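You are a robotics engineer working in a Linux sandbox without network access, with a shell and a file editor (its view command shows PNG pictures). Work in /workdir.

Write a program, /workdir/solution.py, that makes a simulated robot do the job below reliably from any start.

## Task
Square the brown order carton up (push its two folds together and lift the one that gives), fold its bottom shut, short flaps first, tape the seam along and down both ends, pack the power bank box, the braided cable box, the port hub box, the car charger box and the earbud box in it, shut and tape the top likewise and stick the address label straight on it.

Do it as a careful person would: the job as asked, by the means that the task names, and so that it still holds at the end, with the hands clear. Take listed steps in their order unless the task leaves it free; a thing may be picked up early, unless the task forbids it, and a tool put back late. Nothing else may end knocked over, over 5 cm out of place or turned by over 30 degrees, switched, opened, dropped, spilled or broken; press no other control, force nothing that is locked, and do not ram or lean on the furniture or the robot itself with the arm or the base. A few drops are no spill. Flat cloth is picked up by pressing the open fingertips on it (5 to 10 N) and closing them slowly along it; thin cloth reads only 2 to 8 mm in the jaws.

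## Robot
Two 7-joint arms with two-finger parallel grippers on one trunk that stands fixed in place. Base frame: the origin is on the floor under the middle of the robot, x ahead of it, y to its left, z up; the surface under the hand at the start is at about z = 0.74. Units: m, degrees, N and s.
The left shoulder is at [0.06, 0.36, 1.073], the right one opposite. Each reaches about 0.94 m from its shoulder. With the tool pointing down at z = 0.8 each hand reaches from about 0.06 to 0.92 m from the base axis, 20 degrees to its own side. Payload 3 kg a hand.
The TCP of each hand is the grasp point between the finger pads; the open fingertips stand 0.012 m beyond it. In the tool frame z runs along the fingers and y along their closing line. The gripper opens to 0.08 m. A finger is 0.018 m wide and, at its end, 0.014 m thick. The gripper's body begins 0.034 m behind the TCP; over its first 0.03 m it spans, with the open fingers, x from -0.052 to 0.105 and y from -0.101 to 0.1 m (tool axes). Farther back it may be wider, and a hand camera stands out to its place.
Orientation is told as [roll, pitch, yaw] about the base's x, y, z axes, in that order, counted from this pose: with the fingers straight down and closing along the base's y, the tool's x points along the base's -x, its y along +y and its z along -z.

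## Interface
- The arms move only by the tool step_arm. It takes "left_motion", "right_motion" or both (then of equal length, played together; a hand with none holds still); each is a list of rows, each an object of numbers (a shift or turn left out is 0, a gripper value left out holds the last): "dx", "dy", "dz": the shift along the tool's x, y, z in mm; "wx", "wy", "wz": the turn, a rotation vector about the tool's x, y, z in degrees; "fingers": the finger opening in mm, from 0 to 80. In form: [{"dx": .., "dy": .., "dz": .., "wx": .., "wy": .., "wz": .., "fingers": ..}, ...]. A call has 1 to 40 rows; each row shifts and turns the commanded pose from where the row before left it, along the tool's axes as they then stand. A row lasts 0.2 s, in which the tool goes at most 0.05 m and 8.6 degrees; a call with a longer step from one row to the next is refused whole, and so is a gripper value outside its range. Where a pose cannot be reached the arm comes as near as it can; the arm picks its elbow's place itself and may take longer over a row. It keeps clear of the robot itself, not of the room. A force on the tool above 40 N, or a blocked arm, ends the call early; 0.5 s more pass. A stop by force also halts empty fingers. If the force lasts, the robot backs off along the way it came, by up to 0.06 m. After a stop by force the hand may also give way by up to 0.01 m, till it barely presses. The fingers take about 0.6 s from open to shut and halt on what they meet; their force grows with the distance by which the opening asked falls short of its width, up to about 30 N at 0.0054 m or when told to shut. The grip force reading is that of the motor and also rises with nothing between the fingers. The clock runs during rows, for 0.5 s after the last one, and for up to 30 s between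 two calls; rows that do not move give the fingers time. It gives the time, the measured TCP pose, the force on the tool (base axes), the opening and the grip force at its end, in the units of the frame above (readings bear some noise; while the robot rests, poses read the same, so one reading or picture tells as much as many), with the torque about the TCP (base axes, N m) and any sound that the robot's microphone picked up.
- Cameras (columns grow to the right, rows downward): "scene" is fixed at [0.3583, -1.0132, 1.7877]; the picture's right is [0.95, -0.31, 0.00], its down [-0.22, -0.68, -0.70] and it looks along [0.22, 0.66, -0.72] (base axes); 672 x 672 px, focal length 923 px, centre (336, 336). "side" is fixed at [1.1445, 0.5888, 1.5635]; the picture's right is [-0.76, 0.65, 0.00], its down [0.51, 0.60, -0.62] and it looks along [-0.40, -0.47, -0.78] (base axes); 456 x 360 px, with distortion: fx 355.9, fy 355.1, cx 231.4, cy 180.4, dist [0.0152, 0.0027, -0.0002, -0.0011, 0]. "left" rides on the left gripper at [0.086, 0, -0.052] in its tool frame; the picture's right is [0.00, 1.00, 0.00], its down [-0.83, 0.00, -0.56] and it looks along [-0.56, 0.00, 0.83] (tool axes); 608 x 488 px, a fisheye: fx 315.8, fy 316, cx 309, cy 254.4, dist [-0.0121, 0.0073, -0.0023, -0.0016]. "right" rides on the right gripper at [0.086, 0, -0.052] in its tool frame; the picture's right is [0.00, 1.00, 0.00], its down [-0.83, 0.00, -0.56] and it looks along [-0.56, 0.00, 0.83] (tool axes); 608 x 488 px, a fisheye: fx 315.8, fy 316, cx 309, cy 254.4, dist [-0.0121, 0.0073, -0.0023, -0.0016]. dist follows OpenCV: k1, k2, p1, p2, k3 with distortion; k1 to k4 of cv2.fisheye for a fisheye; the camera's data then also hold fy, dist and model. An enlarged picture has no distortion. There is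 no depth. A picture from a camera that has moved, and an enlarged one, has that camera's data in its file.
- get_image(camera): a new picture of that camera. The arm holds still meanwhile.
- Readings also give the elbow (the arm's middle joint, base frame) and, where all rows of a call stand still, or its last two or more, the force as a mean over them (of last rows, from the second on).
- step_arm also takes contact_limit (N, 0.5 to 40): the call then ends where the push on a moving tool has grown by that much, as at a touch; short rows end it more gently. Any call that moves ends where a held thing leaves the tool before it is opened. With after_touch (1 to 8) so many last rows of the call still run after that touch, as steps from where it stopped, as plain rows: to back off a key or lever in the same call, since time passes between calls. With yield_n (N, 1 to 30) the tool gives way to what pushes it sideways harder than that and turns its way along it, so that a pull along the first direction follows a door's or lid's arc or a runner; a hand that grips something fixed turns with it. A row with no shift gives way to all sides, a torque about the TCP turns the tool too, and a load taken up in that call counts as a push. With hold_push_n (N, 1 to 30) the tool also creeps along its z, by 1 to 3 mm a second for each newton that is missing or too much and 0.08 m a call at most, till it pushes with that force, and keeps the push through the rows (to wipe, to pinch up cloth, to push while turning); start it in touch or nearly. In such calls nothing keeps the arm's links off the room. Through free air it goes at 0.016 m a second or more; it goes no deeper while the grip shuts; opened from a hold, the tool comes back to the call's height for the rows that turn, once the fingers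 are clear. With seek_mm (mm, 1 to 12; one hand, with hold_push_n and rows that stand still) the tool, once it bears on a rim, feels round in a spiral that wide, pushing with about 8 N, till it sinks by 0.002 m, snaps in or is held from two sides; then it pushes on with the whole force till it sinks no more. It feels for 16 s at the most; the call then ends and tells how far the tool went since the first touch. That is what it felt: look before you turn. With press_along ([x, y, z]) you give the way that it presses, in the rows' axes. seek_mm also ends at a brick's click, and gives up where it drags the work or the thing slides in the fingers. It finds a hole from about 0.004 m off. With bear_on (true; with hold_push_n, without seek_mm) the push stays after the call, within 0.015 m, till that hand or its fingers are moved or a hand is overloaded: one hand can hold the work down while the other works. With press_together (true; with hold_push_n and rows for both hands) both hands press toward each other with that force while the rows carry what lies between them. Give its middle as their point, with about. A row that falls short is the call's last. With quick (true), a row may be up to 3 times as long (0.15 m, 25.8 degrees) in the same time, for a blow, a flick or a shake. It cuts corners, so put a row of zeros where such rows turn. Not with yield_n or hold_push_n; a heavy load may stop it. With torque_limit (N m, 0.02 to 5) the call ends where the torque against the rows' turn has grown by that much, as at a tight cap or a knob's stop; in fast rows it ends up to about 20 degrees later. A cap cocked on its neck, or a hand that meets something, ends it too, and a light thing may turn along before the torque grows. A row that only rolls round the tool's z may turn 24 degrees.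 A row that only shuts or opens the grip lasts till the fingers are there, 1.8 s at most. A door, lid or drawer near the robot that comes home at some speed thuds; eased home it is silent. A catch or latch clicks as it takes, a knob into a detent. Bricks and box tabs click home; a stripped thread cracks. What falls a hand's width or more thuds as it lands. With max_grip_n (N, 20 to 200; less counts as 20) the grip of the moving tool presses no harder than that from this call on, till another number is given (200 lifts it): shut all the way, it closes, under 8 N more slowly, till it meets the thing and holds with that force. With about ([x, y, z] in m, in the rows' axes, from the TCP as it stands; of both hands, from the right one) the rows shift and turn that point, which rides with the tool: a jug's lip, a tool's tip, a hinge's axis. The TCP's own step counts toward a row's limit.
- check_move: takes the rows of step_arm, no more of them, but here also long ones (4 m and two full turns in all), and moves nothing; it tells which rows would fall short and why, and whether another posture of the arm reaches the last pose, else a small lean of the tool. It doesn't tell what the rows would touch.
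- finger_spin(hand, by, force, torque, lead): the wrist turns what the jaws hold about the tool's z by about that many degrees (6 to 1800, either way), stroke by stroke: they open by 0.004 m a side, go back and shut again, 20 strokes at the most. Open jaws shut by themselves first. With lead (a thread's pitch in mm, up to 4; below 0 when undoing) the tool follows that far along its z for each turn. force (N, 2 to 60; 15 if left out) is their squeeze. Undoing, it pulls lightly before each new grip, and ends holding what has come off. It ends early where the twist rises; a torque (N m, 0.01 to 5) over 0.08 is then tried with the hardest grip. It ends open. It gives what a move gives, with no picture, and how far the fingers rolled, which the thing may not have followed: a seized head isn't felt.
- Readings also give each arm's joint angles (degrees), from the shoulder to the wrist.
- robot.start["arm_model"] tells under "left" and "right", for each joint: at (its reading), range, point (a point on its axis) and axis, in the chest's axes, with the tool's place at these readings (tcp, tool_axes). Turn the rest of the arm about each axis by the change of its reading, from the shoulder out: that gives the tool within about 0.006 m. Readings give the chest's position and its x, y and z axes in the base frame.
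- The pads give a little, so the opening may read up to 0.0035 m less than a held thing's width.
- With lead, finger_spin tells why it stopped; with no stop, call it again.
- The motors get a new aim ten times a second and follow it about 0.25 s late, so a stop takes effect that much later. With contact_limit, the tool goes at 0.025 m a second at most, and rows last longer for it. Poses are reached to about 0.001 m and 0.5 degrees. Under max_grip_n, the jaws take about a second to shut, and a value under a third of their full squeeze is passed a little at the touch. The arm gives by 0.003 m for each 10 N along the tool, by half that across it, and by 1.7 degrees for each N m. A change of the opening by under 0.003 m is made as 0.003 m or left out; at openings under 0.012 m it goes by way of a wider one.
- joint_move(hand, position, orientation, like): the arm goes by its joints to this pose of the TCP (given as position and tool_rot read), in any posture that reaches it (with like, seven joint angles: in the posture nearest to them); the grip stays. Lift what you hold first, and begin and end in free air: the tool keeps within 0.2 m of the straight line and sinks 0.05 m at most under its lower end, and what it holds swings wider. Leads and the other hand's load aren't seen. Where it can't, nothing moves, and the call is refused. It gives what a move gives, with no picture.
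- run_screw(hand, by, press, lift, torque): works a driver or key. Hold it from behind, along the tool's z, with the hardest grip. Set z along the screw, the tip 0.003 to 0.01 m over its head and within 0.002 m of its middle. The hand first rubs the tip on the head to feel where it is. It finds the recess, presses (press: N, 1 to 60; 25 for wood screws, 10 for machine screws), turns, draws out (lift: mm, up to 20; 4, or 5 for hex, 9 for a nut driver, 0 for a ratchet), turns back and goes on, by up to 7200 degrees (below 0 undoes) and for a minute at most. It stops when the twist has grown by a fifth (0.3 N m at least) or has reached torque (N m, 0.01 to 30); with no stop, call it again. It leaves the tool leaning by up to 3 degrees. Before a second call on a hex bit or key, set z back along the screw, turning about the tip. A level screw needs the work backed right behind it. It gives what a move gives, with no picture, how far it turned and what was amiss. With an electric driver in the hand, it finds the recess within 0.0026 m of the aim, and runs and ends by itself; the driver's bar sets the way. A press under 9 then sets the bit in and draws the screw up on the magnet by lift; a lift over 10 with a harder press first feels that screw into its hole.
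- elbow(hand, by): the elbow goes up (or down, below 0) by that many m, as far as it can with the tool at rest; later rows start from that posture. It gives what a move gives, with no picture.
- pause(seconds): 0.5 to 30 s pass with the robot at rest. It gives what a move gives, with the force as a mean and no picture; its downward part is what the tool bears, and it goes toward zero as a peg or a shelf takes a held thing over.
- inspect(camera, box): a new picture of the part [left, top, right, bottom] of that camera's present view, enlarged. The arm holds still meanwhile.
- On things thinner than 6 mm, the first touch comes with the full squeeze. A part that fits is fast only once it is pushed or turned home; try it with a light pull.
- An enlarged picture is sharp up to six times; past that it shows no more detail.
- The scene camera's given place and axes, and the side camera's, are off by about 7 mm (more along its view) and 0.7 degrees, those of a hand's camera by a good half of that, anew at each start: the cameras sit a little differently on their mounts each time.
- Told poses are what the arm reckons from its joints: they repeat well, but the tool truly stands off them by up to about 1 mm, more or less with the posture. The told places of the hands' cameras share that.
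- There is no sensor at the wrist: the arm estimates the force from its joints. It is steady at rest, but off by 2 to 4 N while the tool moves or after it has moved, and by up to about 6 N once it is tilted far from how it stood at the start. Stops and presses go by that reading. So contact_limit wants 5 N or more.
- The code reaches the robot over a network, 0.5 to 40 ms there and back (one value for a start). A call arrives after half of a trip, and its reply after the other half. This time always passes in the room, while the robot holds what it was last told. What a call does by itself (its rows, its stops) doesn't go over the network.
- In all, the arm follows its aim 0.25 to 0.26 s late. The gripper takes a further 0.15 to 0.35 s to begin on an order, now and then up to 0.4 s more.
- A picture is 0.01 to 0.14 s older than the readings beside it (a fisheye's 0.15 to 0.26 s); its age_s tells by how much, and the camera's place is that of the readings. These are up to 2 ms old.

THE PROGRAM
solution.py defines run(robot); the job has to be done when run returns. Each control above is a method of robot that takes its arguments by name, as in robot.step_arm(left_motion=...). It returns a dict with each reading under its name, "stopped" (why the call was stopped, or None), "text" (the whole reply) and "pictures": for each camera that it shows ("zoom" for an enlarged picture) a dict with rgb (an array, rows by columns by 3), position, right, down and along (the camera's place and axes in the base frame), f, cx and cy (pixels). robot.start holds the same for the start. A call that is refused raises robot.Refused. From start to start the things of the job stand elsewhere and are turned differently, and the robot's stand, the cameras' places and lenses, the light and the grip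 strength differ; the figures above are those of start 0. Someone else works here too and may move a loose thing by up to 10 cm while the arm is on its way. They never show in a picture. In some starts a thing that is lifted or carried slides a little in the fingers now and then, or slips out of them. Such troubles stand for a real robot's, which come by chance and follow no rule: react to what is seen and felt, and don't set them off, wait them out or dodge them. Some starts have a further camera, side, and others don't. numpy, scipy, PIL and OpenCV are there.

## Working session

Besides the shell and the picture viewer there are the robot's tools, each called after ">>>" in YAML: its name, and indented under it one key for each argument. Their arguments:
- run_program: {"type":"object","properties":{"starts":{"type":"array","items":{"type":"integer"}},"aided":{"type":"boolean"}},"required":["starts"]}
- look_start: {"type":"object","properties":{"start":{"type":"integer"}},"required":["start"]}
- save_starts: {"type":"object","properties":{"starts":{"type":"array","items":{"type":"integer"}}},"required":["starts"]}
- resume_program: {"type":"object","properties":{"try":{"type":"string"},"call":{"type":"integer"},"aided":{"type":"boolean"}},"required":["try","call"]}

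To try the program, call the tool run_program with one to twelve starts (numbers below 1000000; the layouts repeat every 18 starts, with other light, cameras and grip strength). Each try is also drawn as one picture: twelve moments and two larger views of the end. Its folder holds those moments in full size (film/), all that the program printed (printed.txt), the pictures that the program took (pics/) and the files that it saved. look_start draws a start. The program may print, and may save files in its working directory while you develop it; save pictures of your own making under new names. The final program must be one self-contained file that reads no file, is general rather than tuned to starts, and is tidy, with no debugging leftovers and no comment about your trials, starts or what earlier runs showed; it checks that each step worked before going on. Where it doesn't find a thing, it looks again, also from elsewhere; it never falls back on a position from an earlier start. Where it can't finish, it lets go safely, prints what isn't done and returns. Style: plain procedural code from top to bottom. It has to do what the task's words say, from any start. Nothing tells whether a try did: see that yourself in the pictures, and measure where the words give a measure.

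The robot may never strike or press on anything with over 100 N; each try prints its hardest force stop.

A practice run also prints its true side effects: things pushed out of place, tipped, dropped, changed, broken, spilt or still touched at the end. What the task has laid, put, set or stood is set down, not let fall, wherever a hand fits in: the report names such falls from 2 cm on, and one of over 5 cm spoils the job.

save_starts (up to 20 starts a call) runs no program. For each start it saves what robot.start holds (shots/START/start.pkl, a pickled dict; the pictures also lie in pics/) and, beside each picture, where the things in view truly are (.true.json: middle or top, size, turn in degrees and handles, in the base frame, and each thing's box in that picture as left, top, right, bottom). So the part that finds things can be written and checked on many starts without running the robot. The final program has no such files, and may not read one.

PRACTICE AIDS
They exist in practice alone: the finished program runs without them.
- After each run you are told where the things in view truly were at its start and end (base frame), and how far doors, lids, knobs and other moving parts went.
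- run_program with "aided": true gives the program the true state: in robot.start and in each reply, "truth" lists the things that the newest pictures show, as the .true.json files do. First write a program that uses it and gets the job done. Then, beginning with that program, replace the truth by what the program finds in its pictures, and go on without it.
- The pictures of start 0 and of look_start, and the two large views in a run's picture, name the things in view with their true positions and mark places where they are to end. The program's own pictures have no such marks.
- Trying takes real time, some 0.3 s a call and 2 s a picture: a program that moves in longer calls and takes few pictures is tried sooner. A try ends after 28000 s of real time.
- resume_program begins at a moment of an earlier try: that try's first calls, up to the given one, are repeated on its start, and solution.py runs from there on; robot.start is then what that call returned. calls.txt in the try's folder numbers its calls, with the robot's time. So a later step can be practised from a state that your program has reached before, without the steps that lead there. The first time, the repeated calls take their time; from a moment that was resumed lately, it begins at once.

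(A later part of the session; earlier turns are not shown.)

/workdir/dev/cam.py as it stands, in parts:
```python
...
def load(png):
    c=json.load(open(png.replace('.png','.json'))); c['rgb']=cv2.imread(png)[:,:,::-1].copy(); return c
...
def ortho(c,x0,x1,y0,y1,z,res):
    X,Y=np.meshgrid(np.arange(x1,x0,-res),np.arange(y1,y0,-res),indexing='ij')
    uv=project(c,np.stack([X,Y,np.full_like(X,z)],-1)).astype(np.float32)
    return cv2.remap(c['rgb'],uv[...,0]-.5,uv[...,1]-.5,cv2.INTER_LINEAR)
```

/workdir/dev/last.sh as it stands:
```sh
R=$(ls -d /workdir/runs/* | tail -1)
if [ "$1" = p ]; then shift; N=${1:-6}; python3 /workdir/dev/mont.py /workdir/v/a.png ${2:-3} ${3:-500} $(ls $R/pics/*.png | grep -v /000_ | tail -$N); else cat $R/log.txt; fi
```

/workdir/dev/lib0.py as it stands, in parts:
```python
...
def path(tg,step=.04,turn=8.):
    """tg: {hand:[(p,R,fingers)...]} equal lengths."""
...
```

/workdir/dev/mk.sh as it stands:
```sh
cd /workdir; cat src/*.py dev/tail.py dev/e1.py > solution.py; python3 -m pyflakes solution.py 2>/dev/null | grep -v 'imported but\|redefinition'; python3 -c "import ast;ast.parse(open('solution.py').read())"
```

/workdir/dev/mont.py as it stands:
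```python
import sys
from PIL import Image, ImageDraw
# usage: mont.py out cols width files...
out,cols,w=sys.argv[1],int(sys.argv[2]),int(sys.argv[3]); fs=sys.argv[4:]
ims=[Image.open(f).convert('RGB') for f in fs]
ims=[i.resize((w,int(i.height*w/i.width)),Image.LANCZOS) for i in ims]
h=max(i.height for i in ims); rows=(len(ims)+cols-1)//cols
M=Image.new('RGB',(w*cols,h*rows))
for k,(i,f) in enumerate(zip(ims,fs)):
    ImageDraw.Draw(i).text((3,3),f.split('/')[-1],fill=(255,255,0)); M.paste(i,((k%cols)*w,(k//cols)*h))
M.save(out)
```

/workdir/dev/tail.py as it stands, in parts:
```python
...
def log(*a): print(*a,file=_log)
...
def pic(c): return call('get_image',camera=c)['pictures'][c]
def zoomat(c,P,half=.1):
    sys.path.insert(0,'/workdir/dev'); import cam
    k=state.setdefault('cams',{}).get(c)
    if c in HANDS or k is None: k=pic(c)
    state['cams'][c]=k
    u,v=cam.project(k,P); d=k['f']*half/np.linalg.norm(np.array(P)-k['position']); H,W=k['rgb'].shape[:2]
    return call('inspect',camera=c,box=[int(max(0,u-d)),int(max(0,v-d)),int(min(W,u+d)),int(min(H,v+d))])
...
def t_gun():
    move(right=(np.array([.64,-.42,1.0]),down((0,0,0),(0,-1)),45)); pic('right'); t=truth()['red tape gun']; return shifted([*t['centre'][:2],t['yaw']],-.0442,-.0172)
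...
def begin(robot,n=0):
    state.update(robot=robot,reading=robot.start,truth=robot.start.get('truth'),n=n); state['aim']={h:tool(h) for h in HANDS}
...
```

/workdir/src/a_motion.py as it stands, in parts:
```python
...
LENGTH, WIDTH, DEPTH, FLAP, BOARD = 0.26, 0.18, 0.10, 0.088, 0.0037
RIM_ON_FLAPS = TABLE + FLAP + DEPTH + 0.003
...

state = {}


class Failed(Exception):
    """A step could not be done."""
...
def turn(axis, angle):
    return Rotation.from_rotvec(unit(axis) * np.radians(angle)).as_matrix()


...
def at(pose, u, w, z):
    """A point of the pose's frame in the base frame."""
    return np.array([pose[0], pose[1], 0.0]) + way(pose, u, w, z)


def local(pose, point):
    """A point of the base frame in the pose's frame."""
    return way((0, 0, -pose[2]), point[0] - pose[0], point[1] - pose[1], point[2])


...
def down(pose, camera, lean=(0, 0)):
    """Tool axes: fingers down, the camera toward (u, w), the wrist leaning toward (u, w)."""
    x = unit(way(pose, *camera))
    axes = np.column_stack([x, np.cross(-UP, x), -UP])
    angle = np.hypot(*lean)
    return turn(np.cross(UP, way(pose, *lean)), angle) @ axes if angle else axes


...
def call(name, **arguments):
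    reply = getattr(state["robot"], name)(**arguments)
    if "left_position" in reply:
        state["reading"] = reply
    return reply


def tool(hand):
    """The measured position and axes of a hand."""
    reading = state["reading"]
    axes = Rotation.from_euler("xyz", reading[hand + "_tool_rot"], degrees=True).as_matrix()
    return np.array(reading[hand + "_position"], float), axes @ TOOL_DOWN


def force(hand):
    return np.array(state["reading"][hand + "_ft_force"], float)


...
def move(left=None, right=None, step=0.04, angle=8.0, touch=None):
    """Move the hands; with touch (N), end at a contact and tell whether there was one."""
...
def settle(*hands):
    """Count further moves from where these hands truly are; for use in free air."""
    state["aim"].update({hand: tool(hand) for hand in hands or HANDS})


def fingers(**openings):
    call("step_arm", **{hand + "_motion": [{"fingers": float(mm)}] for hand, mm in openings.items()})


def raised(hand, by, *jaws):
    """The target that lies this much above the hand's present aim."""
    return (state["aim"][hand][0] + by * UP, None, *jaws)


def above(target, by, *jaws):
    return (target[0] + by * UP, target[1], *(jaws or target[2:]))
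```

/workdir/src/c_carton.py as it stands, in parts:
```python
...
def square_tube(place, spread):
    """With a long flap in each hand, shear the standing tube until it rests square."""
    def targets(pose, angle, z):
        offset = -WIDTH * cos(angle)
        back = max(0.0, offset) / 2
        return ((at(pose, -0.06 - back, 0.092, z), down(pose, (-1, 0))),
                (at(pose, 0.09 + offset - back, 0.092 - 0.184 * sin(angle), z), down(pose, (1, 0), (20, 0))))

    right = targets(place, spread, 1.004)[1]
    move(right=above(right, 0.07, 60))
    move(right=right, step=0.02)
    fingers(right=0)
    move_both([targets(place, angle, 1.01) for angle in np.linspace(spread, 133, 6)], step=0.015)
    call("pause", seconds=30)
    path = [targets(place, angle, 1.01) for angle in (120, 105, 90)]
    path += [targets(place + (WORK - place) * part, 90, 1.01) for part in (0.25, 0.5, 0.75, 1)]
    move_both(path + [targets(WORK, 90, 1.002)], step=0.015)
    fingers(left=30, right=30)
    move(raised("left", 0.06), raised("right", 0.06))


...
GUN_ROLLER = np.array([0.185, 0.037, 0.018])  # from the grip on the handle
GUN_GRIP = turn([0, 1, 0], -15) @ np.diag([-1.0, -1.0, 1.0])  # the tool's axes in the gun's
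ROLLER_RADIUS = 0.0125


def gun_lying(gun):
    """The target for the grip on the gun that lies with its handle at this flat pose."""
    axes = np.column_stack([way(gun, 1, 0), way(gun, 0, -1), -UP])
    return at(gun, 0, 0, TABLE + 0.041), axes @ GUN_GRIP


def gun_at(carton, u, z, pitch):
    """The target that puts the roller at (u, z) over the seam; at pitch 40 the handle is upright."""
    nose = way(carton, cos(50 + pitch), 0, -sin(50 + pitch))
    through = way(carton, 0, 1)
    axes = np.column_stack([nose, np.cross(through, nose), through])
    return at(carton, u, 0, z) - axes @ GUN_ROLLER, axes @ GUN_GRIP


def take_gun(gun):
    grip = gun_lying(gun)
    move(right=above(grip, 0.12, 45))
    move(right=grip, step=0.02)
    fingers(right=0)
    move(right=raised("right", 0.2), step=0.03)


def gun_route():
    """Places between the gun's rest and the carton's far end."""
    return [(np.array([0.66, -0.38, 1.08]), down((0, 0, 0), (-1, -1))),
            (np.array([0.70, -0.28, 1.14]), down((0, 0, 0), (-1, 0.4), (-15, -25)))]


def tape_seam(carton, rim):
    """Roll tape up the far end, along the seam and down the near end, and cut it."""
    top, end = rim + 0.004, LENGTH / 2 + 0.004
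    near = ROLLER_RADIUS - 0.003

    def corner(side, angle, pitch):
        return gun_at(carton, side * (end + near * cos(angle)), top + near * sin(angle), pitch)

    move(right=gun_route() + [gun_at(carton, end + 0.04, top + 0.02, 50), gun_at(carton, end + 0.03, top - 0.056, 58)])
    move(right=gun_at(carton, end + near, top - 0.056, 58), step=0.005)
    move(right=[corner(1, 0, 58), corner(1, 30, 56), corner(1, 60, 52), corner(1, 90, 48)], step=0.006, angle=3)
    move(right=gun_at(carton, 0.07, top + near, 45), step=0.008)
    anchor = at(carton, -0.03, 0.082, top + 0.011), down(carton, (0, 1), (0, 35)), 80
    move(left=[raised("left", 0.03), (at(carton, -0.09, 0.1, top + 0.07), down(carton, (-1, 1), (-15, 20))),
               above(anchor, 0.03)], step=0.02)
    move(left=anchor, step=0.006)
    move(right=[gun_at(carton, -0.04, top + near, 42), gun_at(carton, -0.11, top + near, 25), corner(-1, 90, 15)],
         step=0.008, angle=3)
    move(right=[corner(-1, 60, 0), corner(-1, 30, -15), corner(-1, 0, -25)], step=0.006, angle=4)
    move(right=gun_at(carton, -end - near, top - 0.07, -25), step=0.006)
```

>>> run_program:
  starts: [0,1]
  aided: true

```text
start 0: the program ran to its end; ended at 3 s after 2 calls; force stops 0; side effects: none; picture: runs/056_start0/film.png
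truly, at the start (base frame, m): brown order carton middle [0.676, 0.099, 0.742], turned -82.0 degrees; power bank box middle [0.847, 0.296, 0.758], turned -2.0 degrees; brown order carton inside top [0.632, 0.093, 0.833], turned -82.0 degrees; braided cable box middle [0.845, 0.41, 0.753], turned -23.0 degrees; port hub box middle [0.827, -0.249, 0.754], turned -11.0 degrees; car charger box middle [0.639, 0.381, 0.758], turned -18.0 degrees; earbud box middle [0.653, 0.289, 0.759], turned 13.0 degrees; address label middle [0.817, -0.425, 0.815], turned -60.0 degrees; brown order carton back wall middle [0.7, -0.08, 0.752], turned to 178.0 degrees (shut 90.0, open 0.0); brown order carton back bottom flap middle [0.605, -0.092, 0.752], turned to 0.0 degrees (shut 90.0, open 0.0); brown order carton right bottom flap middle [0.614, -0.132, 0.745], turned to -0.0 degrees (shut 90.0, open 0.0); brown order carton right wall middle [0.706, -0.12, 0.745], turned to 2.0 degrees (shut 90.0, open 0.0); brown order carton left bottom flap middle [0.579, 0.126, 0.749], turned to 0.0 degrees (shut 90.0, open 0.0); brown order carton right top flap middle [0.797, -0.107, 0.745], turned to -0.0 degrees (shut 90.0, open 0.0); brown order carton back top flap middle [0.796, -0.067, 0.752], turned to 0.0 degrees (shut 90.0, open 0.0); brown order carton front bottom flap middle [0.581, 0.086, 0.742], turned to 0.0 degrees (shut 90.0, open 0.0)
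truly, at the end (base frame, m): brown order carton middle [0.676, 0.099, 0.742], turned -82.0 degrees; power bank box middle [0.847, 0.296, 0.758], turned -2.0 degrees; brown order carton inside top [0.632, 0.093, 0.833], turned -82.0 degrees; braided cable box middle [0.845, 0.41, 0.753], turned -23.0 degrees; port hub box middle [0.827, -0.249, 0.754], turned -11.0 degrees; car charger box middle [0.639, 0.381, 0.758], turned -18.0 degrees; earbud box middle [0.653, 0.289, 0.759], turned 13.0 degrees; address label middle [0.817, -0.425, 0.815], turned -60.0 degrees; brown order carton back wall middle [0.7, -0.08, 0.752], turned to 178.0 degrees (shut 90.0, open 0.0); brown order carton back bottom flap middle [0.605, -0.092, 0.752], turned to 0.0 degrees (shut 90.0, open 0.0); brown order carton right bottom flap middle [0.614, -0.132, 0.745], turned to -0.0 degrees (shut 90.0, open 0.0); brown order carton right wall middle [0.706, -0.12, 0.745], turned to 2.0 degrees (shut 90.0, open 0.0); brown order carton left bottom flap middle [0.579, 0.126, 0.749], turned to 0.0 degrees (shut 90.0, open 0.0); brown order carton right top flap middle [0.797, -0.107, 0.745], turned to -0.0 degrees (shut 90.0, open 0.0); brown order carton back top flap middle [0.796, -0.067, 0.752], turned to 0.0 degrees (shut 90.0, open 0.0); brown order carton front bottom flap middle [0.581, 0.086, 0.742], turned to 0.0 degrees (shut 90.0, open 0.0)
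truly, parts that move: brown order carton back wall turns from 90 (shut) to 0 (open) degrees: 178 at the start, 178 to 178 on the way, 178 at the end; brown order carton back bottom flap turns from 90 (shut) to 0 (open) degrees: 0 at the start, 0 to 0 on the way, 0 at the end; brown order carton right bottom flap turns from 90 (shut) to 0 (open) degrees: -0 at the start, -0 to -0 on the way, -0 at the end; brown order carton right wall turns from 90 (shut) to 0 (open) degrees: 2 at the start, 2 to 2 on the way, 2 at the end; brown order carton left bottom flap turns from 90 (shut) to 0 (open) degrees: 0 at the start, 0 to 0 on the way, 0 at the end; brown order carton right top flap turns from 90 (shut) to 0 (open) degrees: -0 at the start, -0 to -0 on the way, -0 at the end; brown order carton back top flap turns from 90 (shut) to 0 (open) degrees: 0 at the start, 0 to 0 on the way, 0 at the end; brown order carton front bottom flap turns from 90 (shut) to 0 (open) degrees: 0 at the start, 0 to 0 on the way, 0 at the end
grip 23.0 23.3 0.0 0.0

start 1: the program ran to its end; ended at 3 s after 2 calls; force stops 0; side effects: none; picture: runs/056_start1/film.png
truly, at the start (base frame, m): brown order carton middle [0.66, 0.108, 0.742], turned -90.0 degrees; power bank box middle [0.841, 0.274, 0.758], turned -4.0 degrees; brown order carton inside top [0.615, 0.107, 0.833], turned -90.0 degrees; braided cable box middle [0.861, 0.403, 0.753], turned 12.0 degrees; port hub box middle [0.882, -0.192, 0.754], turned 2.0 degrees; car charger box middle [0.604, 0.369, 0.758], turned -12.0 degrees; earbud box middle [0.694, 0.288, 0.759], turned -1.0 degrees; address label middle [0.868, -0.394, 0.815], turned -105.0 degrees; red tape gun middle [0.625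, -0.444, 0.769], turned 96.0 degrees
truly, at the end (base frame, m): brown order carton middle [0.66, 0.108, 0.742], turned -90.0 degrees; power bank box middle [0.841, 0.274, 0.758], turned -4.0 degrees; brown order carton inside top [0.615, 0.107, 0.833], turned -90.0 degrees; braided cable box middle [0.861, 0.403, 0.753], turned 12.0 degrees; port hub box middle [0.882, -0.192, 0.754], turned 2.0 degrees; car charger box middle [0.604, 0.369, 0.758], turned -12.0 degrees; earbud box middle [0.694, 0.288, 0.759], turned -1.0 degrees; address label middle [0.868, -0.394, 0.815], turned -105.0 degrees; red tape gun middle [0.625, -0.444, 0.769], turned 96.0 degrees
grip 26.8 26.6 0.0 0.0
```

```bash
cd /workdir; ls runs/046_start11/pics | tr '\n' ' ' | cut -c1-1500; python3 - <<'E'
import glob,json,sys
sys.path.insert(0,'dev'); import cam, numpy as np, cv2
for f in sorted(glob.glob('runs/046_start11/pics/*right.png')):
    c=cam.load(f)
    if abs(c['position'][1]+.45)<.12 and c['position'][2]<1.1: print(f,c['position']); last=f
c=cam.load(last)
im=cam.ortho(c,.53,.77,-.60,-.23,.775,.0004)
im=np.ascontiguousarray(im)
for y in np.arange(-.60,-.23,.02):
    u=int((-.23-y)/.0004); cv2.line(im,(u,0),(u,15),(255,255,0),1); cv2.putText(im,'%.0f'%(y*100),(u-12,28),0,.35,(255,255,0))
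for x in np.arange(.54,.77,.02):
    v=int((.77-x)/.0004); cv2.line(im,(0,v),(15,v),(255,255,0),1); cv2.putText(im,'%.0f'%(x*100),(18,v+4),0,.35,(255,255,0))
cv2.imwrite('v/a.png',im[:,:,::-1])
E
```

```text
038_scene.json 038_scene.png 046_scene.json 046_scene.png 059_scene.json 059_scene.png 061_right.json 061_right.png 069_scene.json 069_scene.png 071_scene.json 071_scene.png 
runs/046_start11/pics/061_right.png [0.6401, -0.5052, 1.0514]
```

View /workdir/v/a.png

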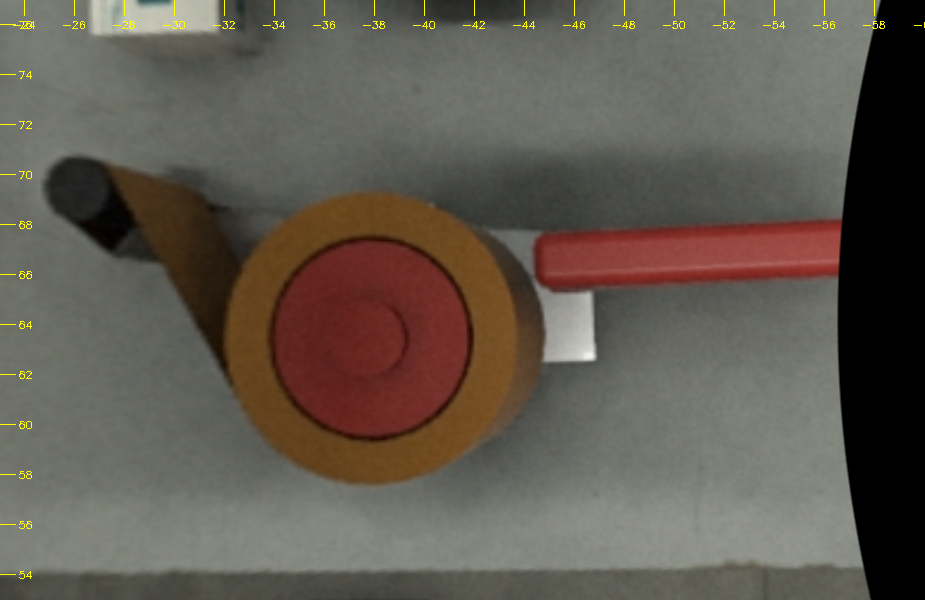

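```bash
cd /workdir; python3 - <<'E'
s=open('src/c_carton.py').read()
s=s.replace('''def gun_at(carton, u, z, pitch):
    """The target that puts the roller at (u, z) over the seam; at pitch 40 the handle is upright."""''','''def gun_at(carton, u, z, pitch, twist=0.0):
    """The target that puts the roller at (u, z) over the seam; at pitch 40 the handle is upright.

    With twist the hand turns on by that angle, so that the jaws spring the roller against a wall.
    """''').replace("return at(carton, u, 0, z) - axes @ GUN_ROLLER, axes @ GUN_GRIP","return at(carton, u, 0, z) - axes @ GUN_ROLLER, turn(through, twist) @ axes @ GUN_GRIP")
open('src/c_carton.py','w').write(s)
E
cat > dev/e1.py <<'E'
def fr(c):
    r=state['reading']; p,R=tool('right'); Rg=R@GUN_GRIP.T; o=np.array([*c[:2],0])
    log(f"     roller {local(c,p+Rg@GUN_ROLLER)} F {np.round(local(c,force('right')+o),1)} M {np.round(local(c,np.array(r['right_moment'])+o),2)} grip {r['right_gripper_force']} q {[int(x) for x in r['right_joint angles']]}")
def main(robot):
    begin(robot,53); state['q']=0; state['d']=0; rim=RIM_ON_FLAPS
    c=carton=np.array([.668,-.033,-30]); top, end = rim + 0.004, LENGTH / 2 + 0.004; R=ROLLER_RADIUS
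    def g(*pts,**k):
        move(right=[gun_at(c,*p) for p in pts],**{'step':.006,'angle':3,**k}); fr(c); return 'heard: rip' in state['reading']['text']
    g((end+.025,top-.056,64),step=.02); settle('right')
    g((end+R,top-.056,64))
    for tw in(4,8,12,16,20,24):
        g((end+R,top-.056,64,tw)); call('pause',seconds=.6); fr(c)
    zoomat('scene',at(c,.16,0,top+.05),.15)
    for z in(-.045,-.035,-.025,-.015,-.005):
        g((end+R,top+z,64,20),step=.004)
    g((end+R,top-.004,64,2))
    g((end+R-.004,top+R+.004,60),(end-.008,top+R+.004,52))
    for z in (.002,0,-.002,-.004):
        g((end-.008,top+R+z,52))
    g((.07,top+R-.004,45),step=.008)
    zoomat('scene',at(c,.1,0,top),.1)
E
sh dev/mk.sh
```

```text
(no output)
```

>>> resume_program:
  try: "048_start11"
  call: 53
  aided: true

```text
start 11: the program ran to its end; ended at 212 s after 29 calls; force stops 0; side effects: order carton back bottom is still touched; order carton front bottom is still touched; order gun is still touched; picture: runs/057_start11/film.png
truly, at the start (base frame, m): brown order carton middle [0.73, 0.09, 0.742], turned -90.0 degrees; power bank box middle [0.825, 0.285, 0.758], turned 1.0 degrees; brown order carton inside top [0.685, 0.09, 0.833], turned -90.0 degrees; braided cable box middle [0.83, 0.372, 0.753], turned -1.0 degrees; port hub box middle [0.81, -0.28, 0.754], turned 1.0 degrees; car charger box middle [0.68, 0.372, 0.758], turned -2.0 degrees; earbud box middle [0.685, 0.285, 0.759], turned 2.0 degrees; address label middle [0.815, -0.405, 0.815], turned -90.0 degrees; brown order carton left bottom flap middle [0.638, 0.13, 0.749], turned to 0.0 degrees (shut 90.0, open 0.0); brown order carton back bottom flap middle [0.634, -0.09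, 0.752], turned to 0.0 degrees (shut 90.0, open 0.0); brown order carton right bottom flap middle [0.638, -0.13, 0.745], turned to -0.0 degrees (shut 90.0, open 0.0); brown order carton front bottom flap middle [0.634, 0.09, 0.742], turned to 0.0 degrees (shut 90.0, open 0.0); brown order carton back wall middle [0.73, -0.09, 0.752], turned to 178.0 degrees (shut 90.0, open 0.0); brown order carton left wall middle [0.73, 0.13, 0.749], turned to 2.0 degrees (shut 90.0, open 0.0); brown order carton back top flap middle [0.826, -0.09, 0.752], turned to 0.0 degrees (shut 90.0, open 0.0); red tape gun middle [0.646, -0.416, 0.769], turned 92.0 degrees
truly, at the end (base frame, m): brown order carton middle [0.622, -0.112, 0.881], turned -30.0 degrees; power bank box middle [0.825, 0.285, 0.758], turned 1.0 degrees; brown order carton inside top [0.667, -0.032, 0.926], turned -30.0 degrees; braided cable box middle [0.83, 0.372, 0.753], turned -1.0 degrees; port hub box middle [0.81, -0.28, 0.754], turned 1.0 degrees; car charger box middle [0.68, 0.372, 0.758], turned -2.0 degrees; earbud box middle [0.685, 0.285, 0.759], turned 2.0 degrees; address label middle [0.815, -0.405, 0.815], turned -90.0 degrees; brown order carton left bottom flap middle [0.594, 0.008, 0.928], turned to 90.0 degrees (shut 90.0, open 0.0); brown order carton left wall middle [0.555, 0.032, 0.881], turned to 88.1 degrees (shut 90.0, open 0.0); red tape gun middle [0.78, -0.101, 1.077], turned 144.0 degrees; brown order carton front bottom flap middle [0.645, -0.072, 0.932], turned to 90.3 degrees (shut 90.0, open 0.0); brown order carton back bottom flap middle [0.695, 0.005, 0.932], turned to 90.1 degrees (shut 90.0, open 0.0); brown order carton back wall middle [0.718, 0.045, 0.881], turned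 to 91.9 degrees (shut 90.0, open 0.0); brown order carton left top flap middle [0.555, 0.032, 0.789], turned to 0.0 degrees (shut 90.0, open 0.0); brown order carton right bottom flap middle [0.746, -0.075, 0.928], turned to 90.0 degrees (shut 90.0, open 0.0)
truly, parts that move: brown order carton left bottom flap turns from 90 (shut) to 0 (open) degrees: 0 at the start, 0 to 90 on the way, 90 at the end; brown order carton back bottom flap turns from 90 (shut) to 0 (open) degrees: 0 at the start, 0 to 90.1 on the way, 90.1 at the end; brown order carton right bottom flap turns from 90 (shut) to 0 (open) degrees: -0 at the start, -0 to 90 on the way, 90 at the end; brown order carton front bottom flap turns from 90 (shut) to 0 (open) degrees: 0 at the start, 0 to 90.3 on the way, 90.3 at the end; brown order carton back wall turns from 90 (shut) to 0 (open) degrees: 178 at the start, 91.6 to 178 on the way, 91.9 at the end; brown order carton left wall turns from 90 (shut) to 0 (open) degrees: 2 at the start, 2 to 88.4 on the way, 88.1 at the end; brown order carton back top flap turns from 90 (shut) to 0 (open) degrees: 0 at the start, 0 to 0 on the way, 0 at the end; brown order carton left top flap turns from 90 (shut) to 0 (open) degrees: 0 at the start, 0 to 0 on the way, 0 at the end
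```

```bash
cd /workdir; sh dev/last.sh | sed 's/bB=.*I=/I=/' ; sh dev/last.sh p 3 3 500
```

```text
#54 g:468 t182 L(1,3,11)w79 R(-2,-0,-5)w22 I=[0.668, -0.033, 0.926] y-30.0
     roller [0.1578 0.0007 0.8804] F [-1.8 -1.4 -4.6] M [ 0.12  0.27 -0.21] grip 26.2 q [-1, 51, 7, 74, 122, 65, 64]
#55 g:468 t184 L(1,3,11)w79 R(-2,-1,-4)w22 I=[0.668, -0.033, 0.926] y-30.0
     roller [ 0.147  -0.0005  0.8791] F [-0.9 -1.7 -3.9] M [-0.02  0.27 -0.18] grip 25.1 q [-2, 49, 8, 77, 122, 66, 63]
#56 g:468 t185 L(0,3,11)w79 R(2,-3,-3)w22 I=[0.668, -0.033, 0.926] y-30.0
     roller [ 0.1422 -0.0013  0.8843] F [ 2.8 -1.7 -3.4] M [-0.15 -0.44 -0.28] grip 25.9 q [-2, 49, 8, 78, 123, 65, 65]
#57 main:472 t186 L(0,3,11)w79 I=[0.668, -0.033, 0.926] y-30.0
     roller [ 0.1422 -0.0012  0.8844] F [ 2.7 -1.7 -3.6] M [-0.15 -0.43 -0.27] grip 26.3 q [-2, 49, 8, 78, 123, 65, 65]
#58 g:468 t187 L(0,4,11)w79 R(2,-4,-4)w23 I=[0.668, -0.033, 0.926] y-30.0
     roller [ 0.1328 -0.0017  0.8928] F [ 3.7 -2.2 -4. ] M [ 0.02 -0.59 -0.24] grip 25.8 q [-2, 48, 9, 78, 123, 64, 69]
#59 main:472 t188 L(0,4,11)w79 I=[0.668, -0.033, 0.926] y-30.0
     roller [ 0.1326 -0.0017  0.8929] F [ 3.5 -2.3 -4.1] M [ 0.01 -0.61 -0.24] grip 25.4 q [-2, 48, 9, 78, 123, 64, 69]
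#60 g:468 t189 L(-1,3,11)w79 R(3,-3,-6)w25 I=[0.668, -0.033, 0.926] y-30.0
     roller [ 0.1239 -0.0025  0.902 ] F [ 4.  -1.5 -5.5] M [ 0.12 -0.62 -0.36] grip 26.0 q [-2, 48, 9, 79, 123, 62, 72]
#61 main:472 t190 L(0,3,11)w79 R(3,-4,-5)w25 I=[0.668, -0.033, 0.926] y-30.0
     roller [ 0.1238 -0.0022  0.9019] F [ 4.1 -1.8 -4.6] M [ 0.09 -0.55 -0.35] grip 26.0 q [-2, 48, 9, 79, 123, 62, 72]
#62 g:468 t191 L(-0,3,11)w79 R(5,-4,-4)w26 I=[0.668, -0.032, 0.926] y-30.0
     roller [ 0.1159 -0.0015  0.9107] F [ 5.7 -0.7 -3.9] M [ 0.11 -0.73 -0.17] grip 26.4 q [-2, 48, 10, 79, 123, 61, 75]
#63 main:472 t192 L(-0,4,11)w79 R(5,-4,-4)w26 I=[0.668, -0.032, 0.926] y-30.0
     roller [ 0.1159 -0.0012  0.9106] F [ 5.7 -0.7 -3.8] M [ 0.09 -0.72 -0.15] grip 26.0 q [-2, 48, 10, 79, 123, 61, 75]
#64 g:468 t193 L(-1,4,11)w79 R(6,-4,-2)w28 I=[0.668, -0.032, 0.926] y-30.0
     roller [ 0.1085 -0.0023  0.9207] F [ 7.7 -0.7 -2.3] M [-0.02 -0.9  -0.09] grip 26.0 q [-3, 47, 10, 79, 123, 60, 78]
#65 main:472 t194 L(-1,4,11)w79 R(6,-4,-2)w28 I=[0.668, -0.032, 0.926] y-30.0
     roller [ 0.1084 -0.0023  0.9207] F [ 7.6 -0.6 -2.1] M [-0.04 -0.89 -0.1 ] grip 26.2 q [-3, 47, 10, 79, 123, 60, 78]
#66 g:468 t195 L(-2,4,11)w79 R(7,-4,-3)w30 I=[0.668, -0.032, 0.926] y-30.0
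     roller [ 0.1015 -0.0021  0.9309] F [ 8.2 -0.2 -3.2] M [ 0.2  -1.07 -0.27] grip 26.1 q [-3, 47, 11, 80, 124, 59, 82]
#67 main:472 t196 L(-2,4,12)w79 R(7,-4,-3)w30 I=[0.668, -0.032, 0.926] y-30.0
     roller [ 0.1014 -0.0022  0.9309] F [ 7.9 -0.4 -3.3] M [ 0.14 -1.02 -0.21] grip 25.9 q [-3, 47, 11, 80, 124, 59, 82]
#70 g:468 t197 L(-1,4,11)w79 R(-0,-3,-5)w29 I=[0.668, -0.032, 0.926] y-30.0
     roller [0.1022 0.     0.9351] F [ 1.1 -2.4 -5.1] M [ 0.22 -0.07 -0.21] grip 26.1 q [-3, 46, 11, 80, 124, 59, 80]
#71 g:468 t198 L(-1,4,11)w79 R(-0,-1,-4)w29 I=[0.668, -0.032, 0.926] y-30.0
     roller [ 0.1027 -0.0003  0.945 ] F [ 0.3 -1.  -4.2] M [ 0.23  0.06 -0.41] grip 26.1 q [-3, 45, 11, 80, 123, 59, 81]
#72 g:468 t199 L(-1,4,11)w79 R(0,-1,-5)w29 I=[0.668, -0.032, 0.926] y-30.0
     roller [ 0.1024 -0.0002  0.9548] F [ 0.9 -1.  -5. ] M [ 0.25 -0.03 -0.28] grip 25.9 q [-3, 44, 11, 80, 123, 58, 82]
#73 g:468 t200 L(-1,4,11)w79 R(-0,-1,-4)w29 I=[0.668, -0.032, 0.926] y-30.0
     roller [ 0.1027 -0.      0.9646] F [ 0.3 -1.1 -4.5] M [ 0.22 -0.04 -0.35] grip 25.9 q [-3, 43, 11, 80, 123, 57, 82]
#74 g:468 t202 L(-2,4,11)w79 R(-0,-2,-4)w29 I=[0.668, -0.032, 0.926] y-30.0
     roller [ 0.1025 -0.0003  0.9753] F [ 1.  -1.9 -4.2] M [ 0.17 -0.04 -0.35] grip 26.0 q [-3, 42, 11, 80, 123, 57, 83]
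#75 g:468 t204 L(-1,4,11)w79 R(-1,-1,-5)w22 I=[0.668, -0.032, 0.926] y-30.0
     roller [ 0.1422 -0.0004  0.9344] F [-0.6 -1.8 -4.7] M [ 0.05  0.2  -0.17] grip 25.6 q [-1, 44, 8, 79, 122, 63, 68]
#76 g:468 t207 L(1,2,9)w79 R(-0,-2,3)w22 I=[0.668, -0.032, 0.926] y-30.0 ['heard: rip']
     roller [ 0.1233 -0.0002  0.9552] F [ 0.7 -2.2  3.1] M [ 0.17  0.83 -0.06] grip 26.3 q [-1, 34, 9, 90, 123, 66, 54]
#77 g:468 t207 L(0,2,9)w79 R(-1,-3,5)w22 I=[0.668, -0.032, 0.926] y-30.0
     roller [ 0.1223 -0.0003  0.955 ] F [ 0.6 -3.   4.8] M [ 0.01  0.91 -0.06] grip 25.9 q [-1, 34, 9, 90, 123, 66, 54]
#78 g:468 t208 L(1,2,9)w79 R(-1,-2,8)w22 I=[0.668, -0.032, 0.926] y-30.0
     roller [0.1217 0.0002 0.9546] F [ 0.3 -2.3  7.7] M [ 0.05  1.17 -0.08] grip 26.1 q [-1, 34, 9, 90, 123, 66, 54]
#79 g:468 t209 L(1,2,9)w79 R(-1,-3,9)w22 I=[0.668, -0.032, 0.926] y-30.0
     roller [0.1219 0.0007 0.9536] F [ 0.8 -2.6  9. ] M [ 0.05  1.14 -0.08] grip 26.4 q [-1, 34, 9, 90, 123, 66, 54]
#80 g:468 t209 L(1,2,9)w79 R(-1,-2,10)w23 I=[0.668, -0.032, 0.926] y-30.0
     roller [ 0.122  -0.      0.9514] F [ 0.2 -2.6  9.7] M [-0.06  1.22 -0.16] grip 26.1 q [-1, 34, 9, 90, 123, 66, 54]
#81 g:468 t212 L(2,2,8)w79 R(1,-1,12)w23 I=[0.667, -0.032, 0.926] y-30.0 ['heard: rip, rip']
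     roller [0.0657 0.0007 0.951 ] F [ 1.4 -0.4 11.7] M [ 0.06  1.   -0.15] grip 25.7 q [-1, 25, 12, 105, 126, 68, 42]
```

View /workdir/v/a.png

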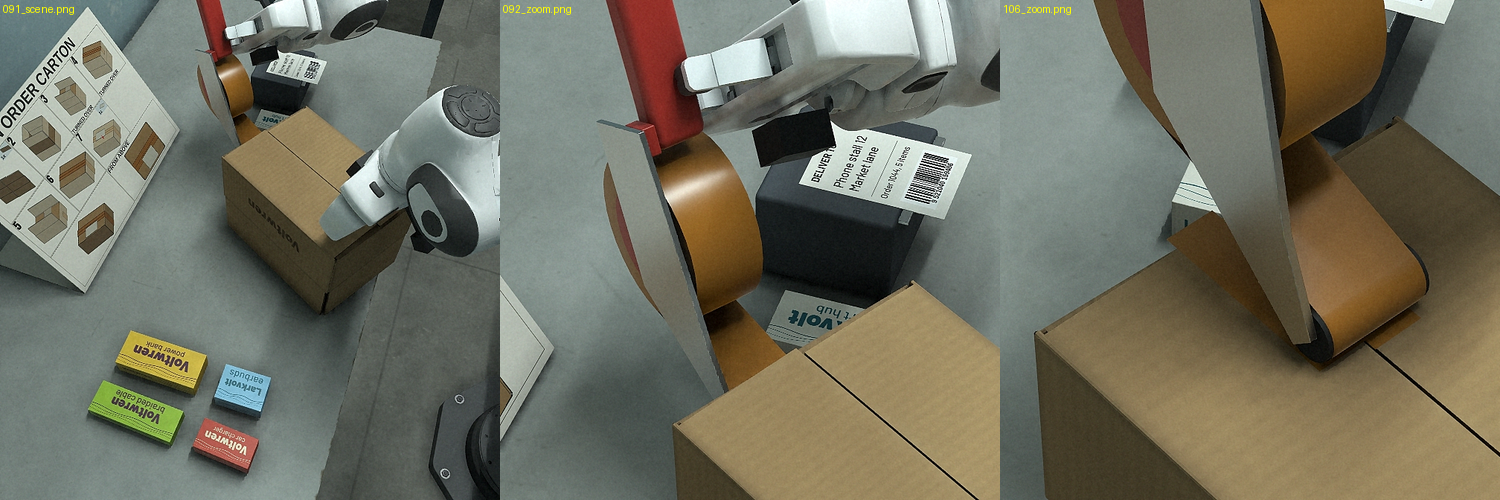

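```bash
cd /workdir; cat > dev/e1.py <<'E'
def fr(c):
    r=state['reading']; p,R=tool('right'); Rg=R@GUN_GRIP.T; o=np.array([*c[:2],0])
    log(f"     F {np.round(local(c,force('right')+o),1)} M {np.round(local(c,np.array(r['right_moment'])+o),2)} {np.round(local(c,p+Rg@GUN_ROLLER),4)}")
def main(robot):
    begin(robot,53); state['q']=0; state['d']=0; rim=RIM_ON_FLAPS
    c=carton=np.array([.668,-.033,-30]); top, end = rim + 0.004, LENGTH / 2 + 0.004; R=ROLLER_RADIUS
    def g(*pts,**k):
        move(right=[gun_at(c,*p) for p in pts],**{'step':.006,'angle':3,**k}); fr(c); return 'heard: rip' in state['reading']['text']
    g((end+.025,top-.085,64),step=.02); settle('right')
    g((end+R,top-.085,64,2))
    for z,tw in((-.075,3),(-.065,4),(-.055,6),(-.045,8),(-.035,11),(-.025,14),(-.015,17),(-.005,20)):
        g((end+R,top+z,64,tw),step=.002,angle=1)
    g((end+R,top-.004,64,2))
    g((end+R+.004,top+R+.014,60),(end-.008,top+R+.014,52))
    zoomat('scene',at(c,.13,0,top),.06);zoomat('side',at(c,.13,0,top),.06)
E
sh dev/mk.sh
```

```text
(no output)
```

>>> resume_program:
  try: "048_start11"
  call: 53
  aided: true

```text
start 11: the program ran to its end; ended at 201 s after 16 calls; force stops 0; side effects: order carton back bottom is still touched; order carton front bottom is still touched; order gun is still touched; picture: runs/058_start11/film.png
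truly, at the start (base frame, m): brown order carton middle [0.73, 0.09, 0.742], turned -90.0 degrees; power bank box middle [0.825, 0.285, 0.758], turned 1.0 degrees; brown order carton inside top [0.685, 0.09, 0.833], turned -90.0 degrees; braided cable box middle [0.83, 0.372, 0.753], turned -1.0 degrees; port hub box middle [0.81, -0.28, 0.754], turned 1.0 degrees; car charger box middle [0.68, 0.372, 0.758], turned -2.0 degrees; earbud box middle [0.685, 0.285, 0.759], turned 2.0 degrees; address label middle [0.815, -0.405, 0.815], turned -90.0 degrees; brown order carton left bottom flap middle [0.638, 0.13, 0.749], turned to 0.0 degrees (shut 90.0, open 0.0); brown order carton back bottom flap middle [0.634, -0.09, 0.752], turned to 0.0 degrees (shut 90.0, open 0.0); brown order carton right bottom flap middle [0.638, -0.13, 0.745], turned to -0.0 degrees (shut 90.0, open 0.0); brown order carton front bottom flap middle [0.634, 0.09, 0.742], turned to 0.0 degrees (shut 90.0, open 0.0); brown order carton back wall middle [0.73, -0.09, 0.752], turned to 178.0 degrees (shut 90.0, open 0.0); brown order carton left wall middle [0.73, 0.13, 0.749], turned to 2.0 degrees (shut 90.0, open 0.0); brown order carton back top flap middle [0.826, -0.09, 0.752], turned to 0.0 degrees (shut 90.0, open 0.0); red tape gun middle [0.646, -0.416, 0.769], turned 92.0 degrees
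truly, at the end (base frame, m): brown order carton middle [0.622, -0.113, 0.881], turned -30.0 degrees; power bank box middle [0.825, 0.285, 0.758], turned 1.0 degrees; brown order carton inside top [0.668, -0.033, 0.926], turned -30.0 degrees; braided cable box middle [0.83, 0.372, 0.753], turned -1.0 degrees; port hub box middle [0.81, -0.28, 0.754], turned 1.0 degrees; car charger box middle [0.68, 0.372, 0.758], turned -2.0 degrees; earbud box middle [0.685, 0.285, 0.759], turned 2.0 degrees; address label middle [0.815, -0.405, 0.815], turned -90.0 degrees; brown order carton left bottom flap middle [0.595, 0.008, 0.928], turned to 89.7 degrees (shut 90.0, open 0.0); brown order carton left wall middle [0.556, 0.032, 0.881], turned to 88.3 degrees (shut 90.0, open 0.0); red tape gun middle [0.845, -0.139, 1.082], turned 145.0 degrees; brown order carton front bottom flap middle [0.645, -0.073, 0.933], turned to 89.2 degrees (shut 90.0, open 0.0); brown order carton back bottom flap middle [0.696, 0.004, 0.933], turned to 89.0 degrees (shut 90.0, open 0.0); brown order carton back wall middle [0.719, 0.044, 0.881], turned to 91.7 degrees (shut 90.0, open 0.0); brown order carton left top flap middle [0.556, 0.032, 0.789], turned to 0.0 degrees (shut 90.0, open 0.0); brown order carton right bottom flap middle [0.746, -0.077, 0.928], turned to 89.7 degrees (shut 90.0, open 0.0)
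truly, parts that move: brown order carton left bottom flap turns from 90 (shut) to 0 (open) degrees: 0 at the start, 0 to 89.7 on the way, 89.7 at the end; brown order carton back bottom flap turns from 90 (shut) to 0 (open) degrees: 0 at the start, 0 to 89.1 on the way, 89 at the end; brown order carton right bottom flap turns from 90 (shut) to 0 (open) degrees: -0 at the start, -0 to 89.7 on the way, 89.7 at the end; brown order carton front bottom flap turns from 90 (shut) to 0 (open) degrees: 0 at the start, 0 to 89.2 on the way, 89.2 at the end; brown order carton back wall turns from 90 (shut) to 0 (open) degrees: 178 at the start, 91.6 to 178 on the way, 91.7 at the end; brown order carton left wall turns from 90 (shut) to 0 (open) degrees: 2 at the start, 2 to 88.4 on the way, 88.3 at the end; brown order carton back top flap turns from 90 (shut) to 0 (open) degrees: 0 at the start, 0 to 0 on the way, 0 at the end; brown order carton left top flap turns from 90 (shut) to 0 (open) degrees: 0 at the start, 0 to 0 on the way, 0 at the end
```

```bash
cd /workdir; sh dev/last.sh | sed 's/bB=.*y-3[0-9.]*//' ; sh dev/last.sh p 3 3 400
```

```text
#54 g:468 t182 L(1,3,11)w79 R(-2,0,-2)w22 
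     F [-1.8 -0.6 -2.2] M [-0.06  0.24 -0.21] [ 0.1588 -0.      0.8513]
#55 g:468 t183 L(1,3,11)w79 R(0,-2,-4)w22 
     F [ 1.4 -1.7 -4. ] M [ 0.01 -0.16 -0.34] [0.1449 0.     0.8518]
#56 g:468 t184 L(1,3,11)w79 R(2,-2,-4)w22 
     F [ 2.3 -1.1 -4.3] M [-0.15 -0.39 -0.38] [ 0.1433 -0.0007  0.8618]
#57 g:468 t186 L(0,3,11)w79 R(2,-3,-5)w22 
     F [ 3.5 -1.5 -4.7] M [-0.04 -0.52 -0.29] [ 0.1415 -0.001   0.8738]
#58 g:468 t188 L(-0,4,12)w79 R(2,-4,-5)w23 
     F [ 3.3 -2.6 -5.3] M [ 0.11 -0.55 -0.2 ] [ 0.1365 -0.0006  0.8885]
#59 g:468 t189 L(-0,4,11)w79 R(2,-4,-3)w23  ['heard: rip']
     F [ 3.8 -1.8 -3.1] M [ 0.02 -0.48 -0.36] [ 0.132  -0.0015  0.9024]
#60 g:468 t190 L(-1,4,12)w79 R(4,-3,-3)w25  ['heard: rip']
     F [ 5.2 -0.1 -2.8] M [ 0.2  -0.59 -0.31] [ 0.1244 -0.0012  0.9192]
#61 g:468 t192 L(-1,4,12)w79 R(4,-3,-5)w26 
     F [ 4.6 -0.8 -5.2] M [ 0.21 -0.71 -0.3 ] [ 0.1186 -0.0014  0.9366]
#62 g:468 t194 L(-2,5,12)w79 R(4,-4,-5)w27  ['heard: rip']
     F [ 5.3 -1.7 -5. ] M [ 0.1  -0.8  -0.27] [ 0.1128 -0.0014  0.9525]
#63 g:468 t195 L(-3,5,12)w79 R(4,-3,-4)w28 
     F [ 5.4 -0.3 -4.3] M [ 0.03 -0.84 -0.33] [ 0.107  -0.0016  0.9699]
#64 g:468 t198 L(0,3,10)w79 R(-1,-2,-5)w23 
     F [-0.3 -2.3 -4.8] M [ 0.14  0.17 -0.31] [ 0.141  -0.0007  0.935 ]
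#65 g:468 t201 L(0,3,10)w79 R(-2,-2,-5)w22 
     F [-0.7 -2.4 -4.7] M [ 0.21  0.32 -0.33] [ 0.1248 -0.0008  0.9623]
```

View /workdir/v/a.png

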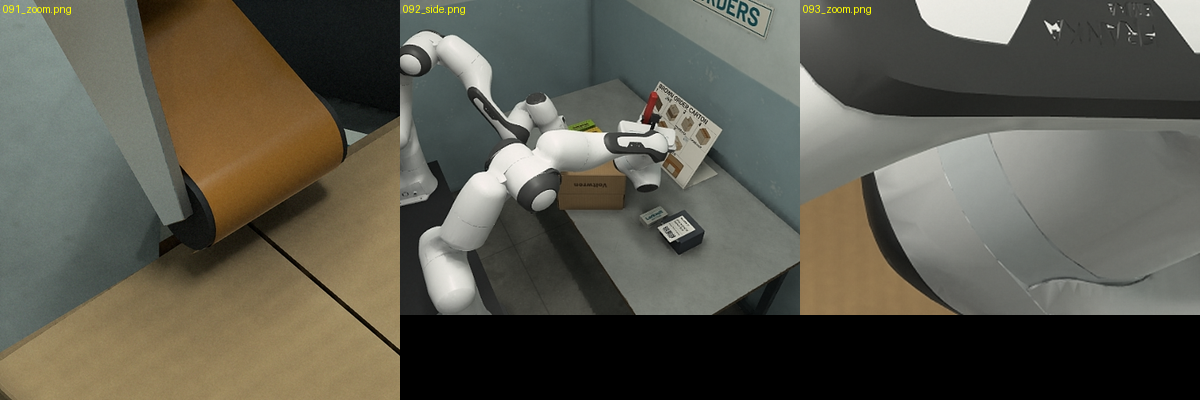

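```bash
cd /workdir; python3 - <<'E'
s=open('src/a_motion.py').read()
s=s.replace('''        state["reading"] = reply
    return reply
''','''        state["reading"] = reply
        state["sounds"] += "".join(line for line in reply["text"].splitlines() if line.startswith("heard"))
    return reply


def heard(sound):
    """Tell whether this sound has come since the last time of asking."""
    sounds, state["sounds"] = state["sounds"], ""
    return sound in sounds
''').replace('state = {}\n','state = {"sounds": ""}\n')
open('src/a_motion.py','w').write(s)
s=open('src/c_carton.py').read()
s=s[:s.index('def tape_seam')]
s=s.replace("    return at(carton, u, 0, z) - axes @ GUN_ROLLER, turn","    return at(carton, u, 0, z) - axes @ state[\"roller\"], turn")
s=s.replace('''    fingers(right=0)
    move(right=raised("right", 0.2), step=0.03)
''','''    fingers(right=0)
    state["roller"] = GUN_ROLLER.copy()
    move(right=raised("right", 0.2), step=0.03)
''')
s+='''def roll(carton, *points, step=0.006):
    move(right=[gun_at(carton, *point) for point in points], step=step, angle=3)


def tape_far_end(carton, top):
    """Start the tape low on the far end and roll it up to the edge."""
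    twist = np.clip(10 + 2 * (26 - state["reading"]["right_gripper_force"]), 9, 19)
    for more in (0, 3, 6):
        roll(carton, (WALL + 0.015, top - 0.066, 70), step=0.02)
        settle("right")
        heard("rip")
        roll(carton, (WALL, top - 0.066, 70), (WALL, top - 0.064, 70, twist + more))
        roll(carton, (WALL, top - 0.04, 70, twist + more + 3), step=0.003)
        if heard("rip"):
            roll(carton, (WALL, top, 70, twist + more + 8), step=0.003)
            roll(carton, (WALL, top, 70))
            return
        roll(carton, (WALL, top - 0.04, 70), (WALL + 0.015, top - 0.04, 70))
    raise Failed("the tape did not take on the carton's end")


def tape_top(carton, top):
    """Feel for the top with the roller and lay the tape along the seam."""
    edge, level = LENGTH / 2 - 0.004, top + ROLLER_RADIUS
    roll(carton, (WALL + 0.002, level + 0.011, 58), (edge, level + 0.011, 45))
    settle("right")
    free = force("right")[2]
    for height in np.arange(0.009, -0.013, -0.0015):
        roll(carton, (edge, level + height, 45))
        pressed = force("right")[2] - free
        if pressed > 6:
            break
    else:
        raise Failed("the roller did not meet the carton's top")
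    state["roller"][0] += height + pressed / 1800
    roll(carton, (0.07, level - 0.005, 45), step=0.008)
    anchor = at(carton, -0.03, 0.082, top + 0.012), down(carton, (0, 1), (0, 35)), 80
    move(left=[raised("left", 0.03), (at(carton, -0.09, 0.1, top + 0.07), down(carton, (-1, 1), (-15, 20))),
               above(anchor, 0.02)], step=0.02)
    settle("left")
    move(left=anchor, step=0.006)
    heard("rip")
    roll(carton, (-0.04, level - 0.005, 42), (-0.11, level - 0.005, 27), (-LENGTH / 2, level - 0.005, 22), step=0.008)
    if not heard("rip"):
        raise Failed("the tape did not run along the seam")


def tape_near_end(carton, top):
    """Roll the tape down the near end and tip the gun until its blade cuts."""
    roll(carton, (-WALL - 0.004, top + 0.009, 10), (-WALL - 0.006, top - 0.002, -42), (-WALL, top - 0.005, -42),
         (-WALL + 0.008, top - 0.007, -42))
    roll(carton, (-WALL + 0.01, top - 0.068, -42), step=0.004)
    roll(carton, (-WALL + 0.006, top - 0.068, -12))
    for pitch in np.arange(-8, 12, 2.5):
        roll(carton, (-WALL + 0.006, top - 0.068, pitch))
        if heard("snap"):
            break
    else:
        raise Failed("the tape was not cut")
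    roll(carton, (-WALL - 0.02, top - 0.068, pitch - 8), (-WALL - 0.035, top + 0.06, -5), step=0.02)


def put_gun_back(gun):
    rest = gun_lying(gun)
    move(right=above(rest, 0.2), step=0.03, angle=6)
    move(right=above(rest, 0.035), step=0.03)
    settle("right")
    move(right=above(rest, 0.001), step=0.006)
    fingers(right=45)
    move(right=raised("right", 0.15))


def tape_seam(carton, rim):
    """Roll tape up the far end, along the seam and down the near end, and cut it."""
    top = rim + 0.004
    move(right=gun_route() + [gun_at(carton, WALL + 0.03, top + 0.02, 55)], step=0.03, angle=6)
    tape_far_end(carton, top)
    tape_top(carton, top)
    tape_near_end(carton, top)
    move(left=[raised("left", 0.05), (np.array([0.55, 0.36, 1.1]), down((0, 0, 0), (-1, 0)))])
    move(right=[gun_at(carton, -0.05, 1.02, 25), gun_at(carton, 0.08, 1.02, 45)] + gun_route()[::-1], step=0.03, angle=6)
'''
s=s.replace("ROLLER_RADIUS = 0.0125\n","ROLLER_RADIUS = 0.0125\nWALL = LENGTH / 2 + 0.004 + ROLLER_RADIUS  # the roller's place when it touches an end\n")
open('src/c_carton.py','w').write(s)
E
cat > dev/e1.py <<'E'
def main(robot):
    begin(robot,47); state['q']=1; rim=RIM_ON_FLAPS
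    c=np.array([.668,-.033,-30])
    state['aim']['left']=tool('left')
    move(left=raised('left',.006)); settle(); move(left=(at(c, -0.09, 0, rim + 0.013),None))
    gun=t_gun(); take_gun(gun); tape_seam(c,rim); log(state['roller']); put_gun_back(gun)
    state['q']=0
    move(left=(at(c,-.2,0,.95),down(c,(-1,0),(-20,0))),right=(at(c,.19,0,1.0),down(c,(1,0),(10,0))))
    pic('left'); pic('right'); zoomat('scene',at(c,0,0,.9),.2)
E
sh dev/mk.sh
```

```text
(no output)
```

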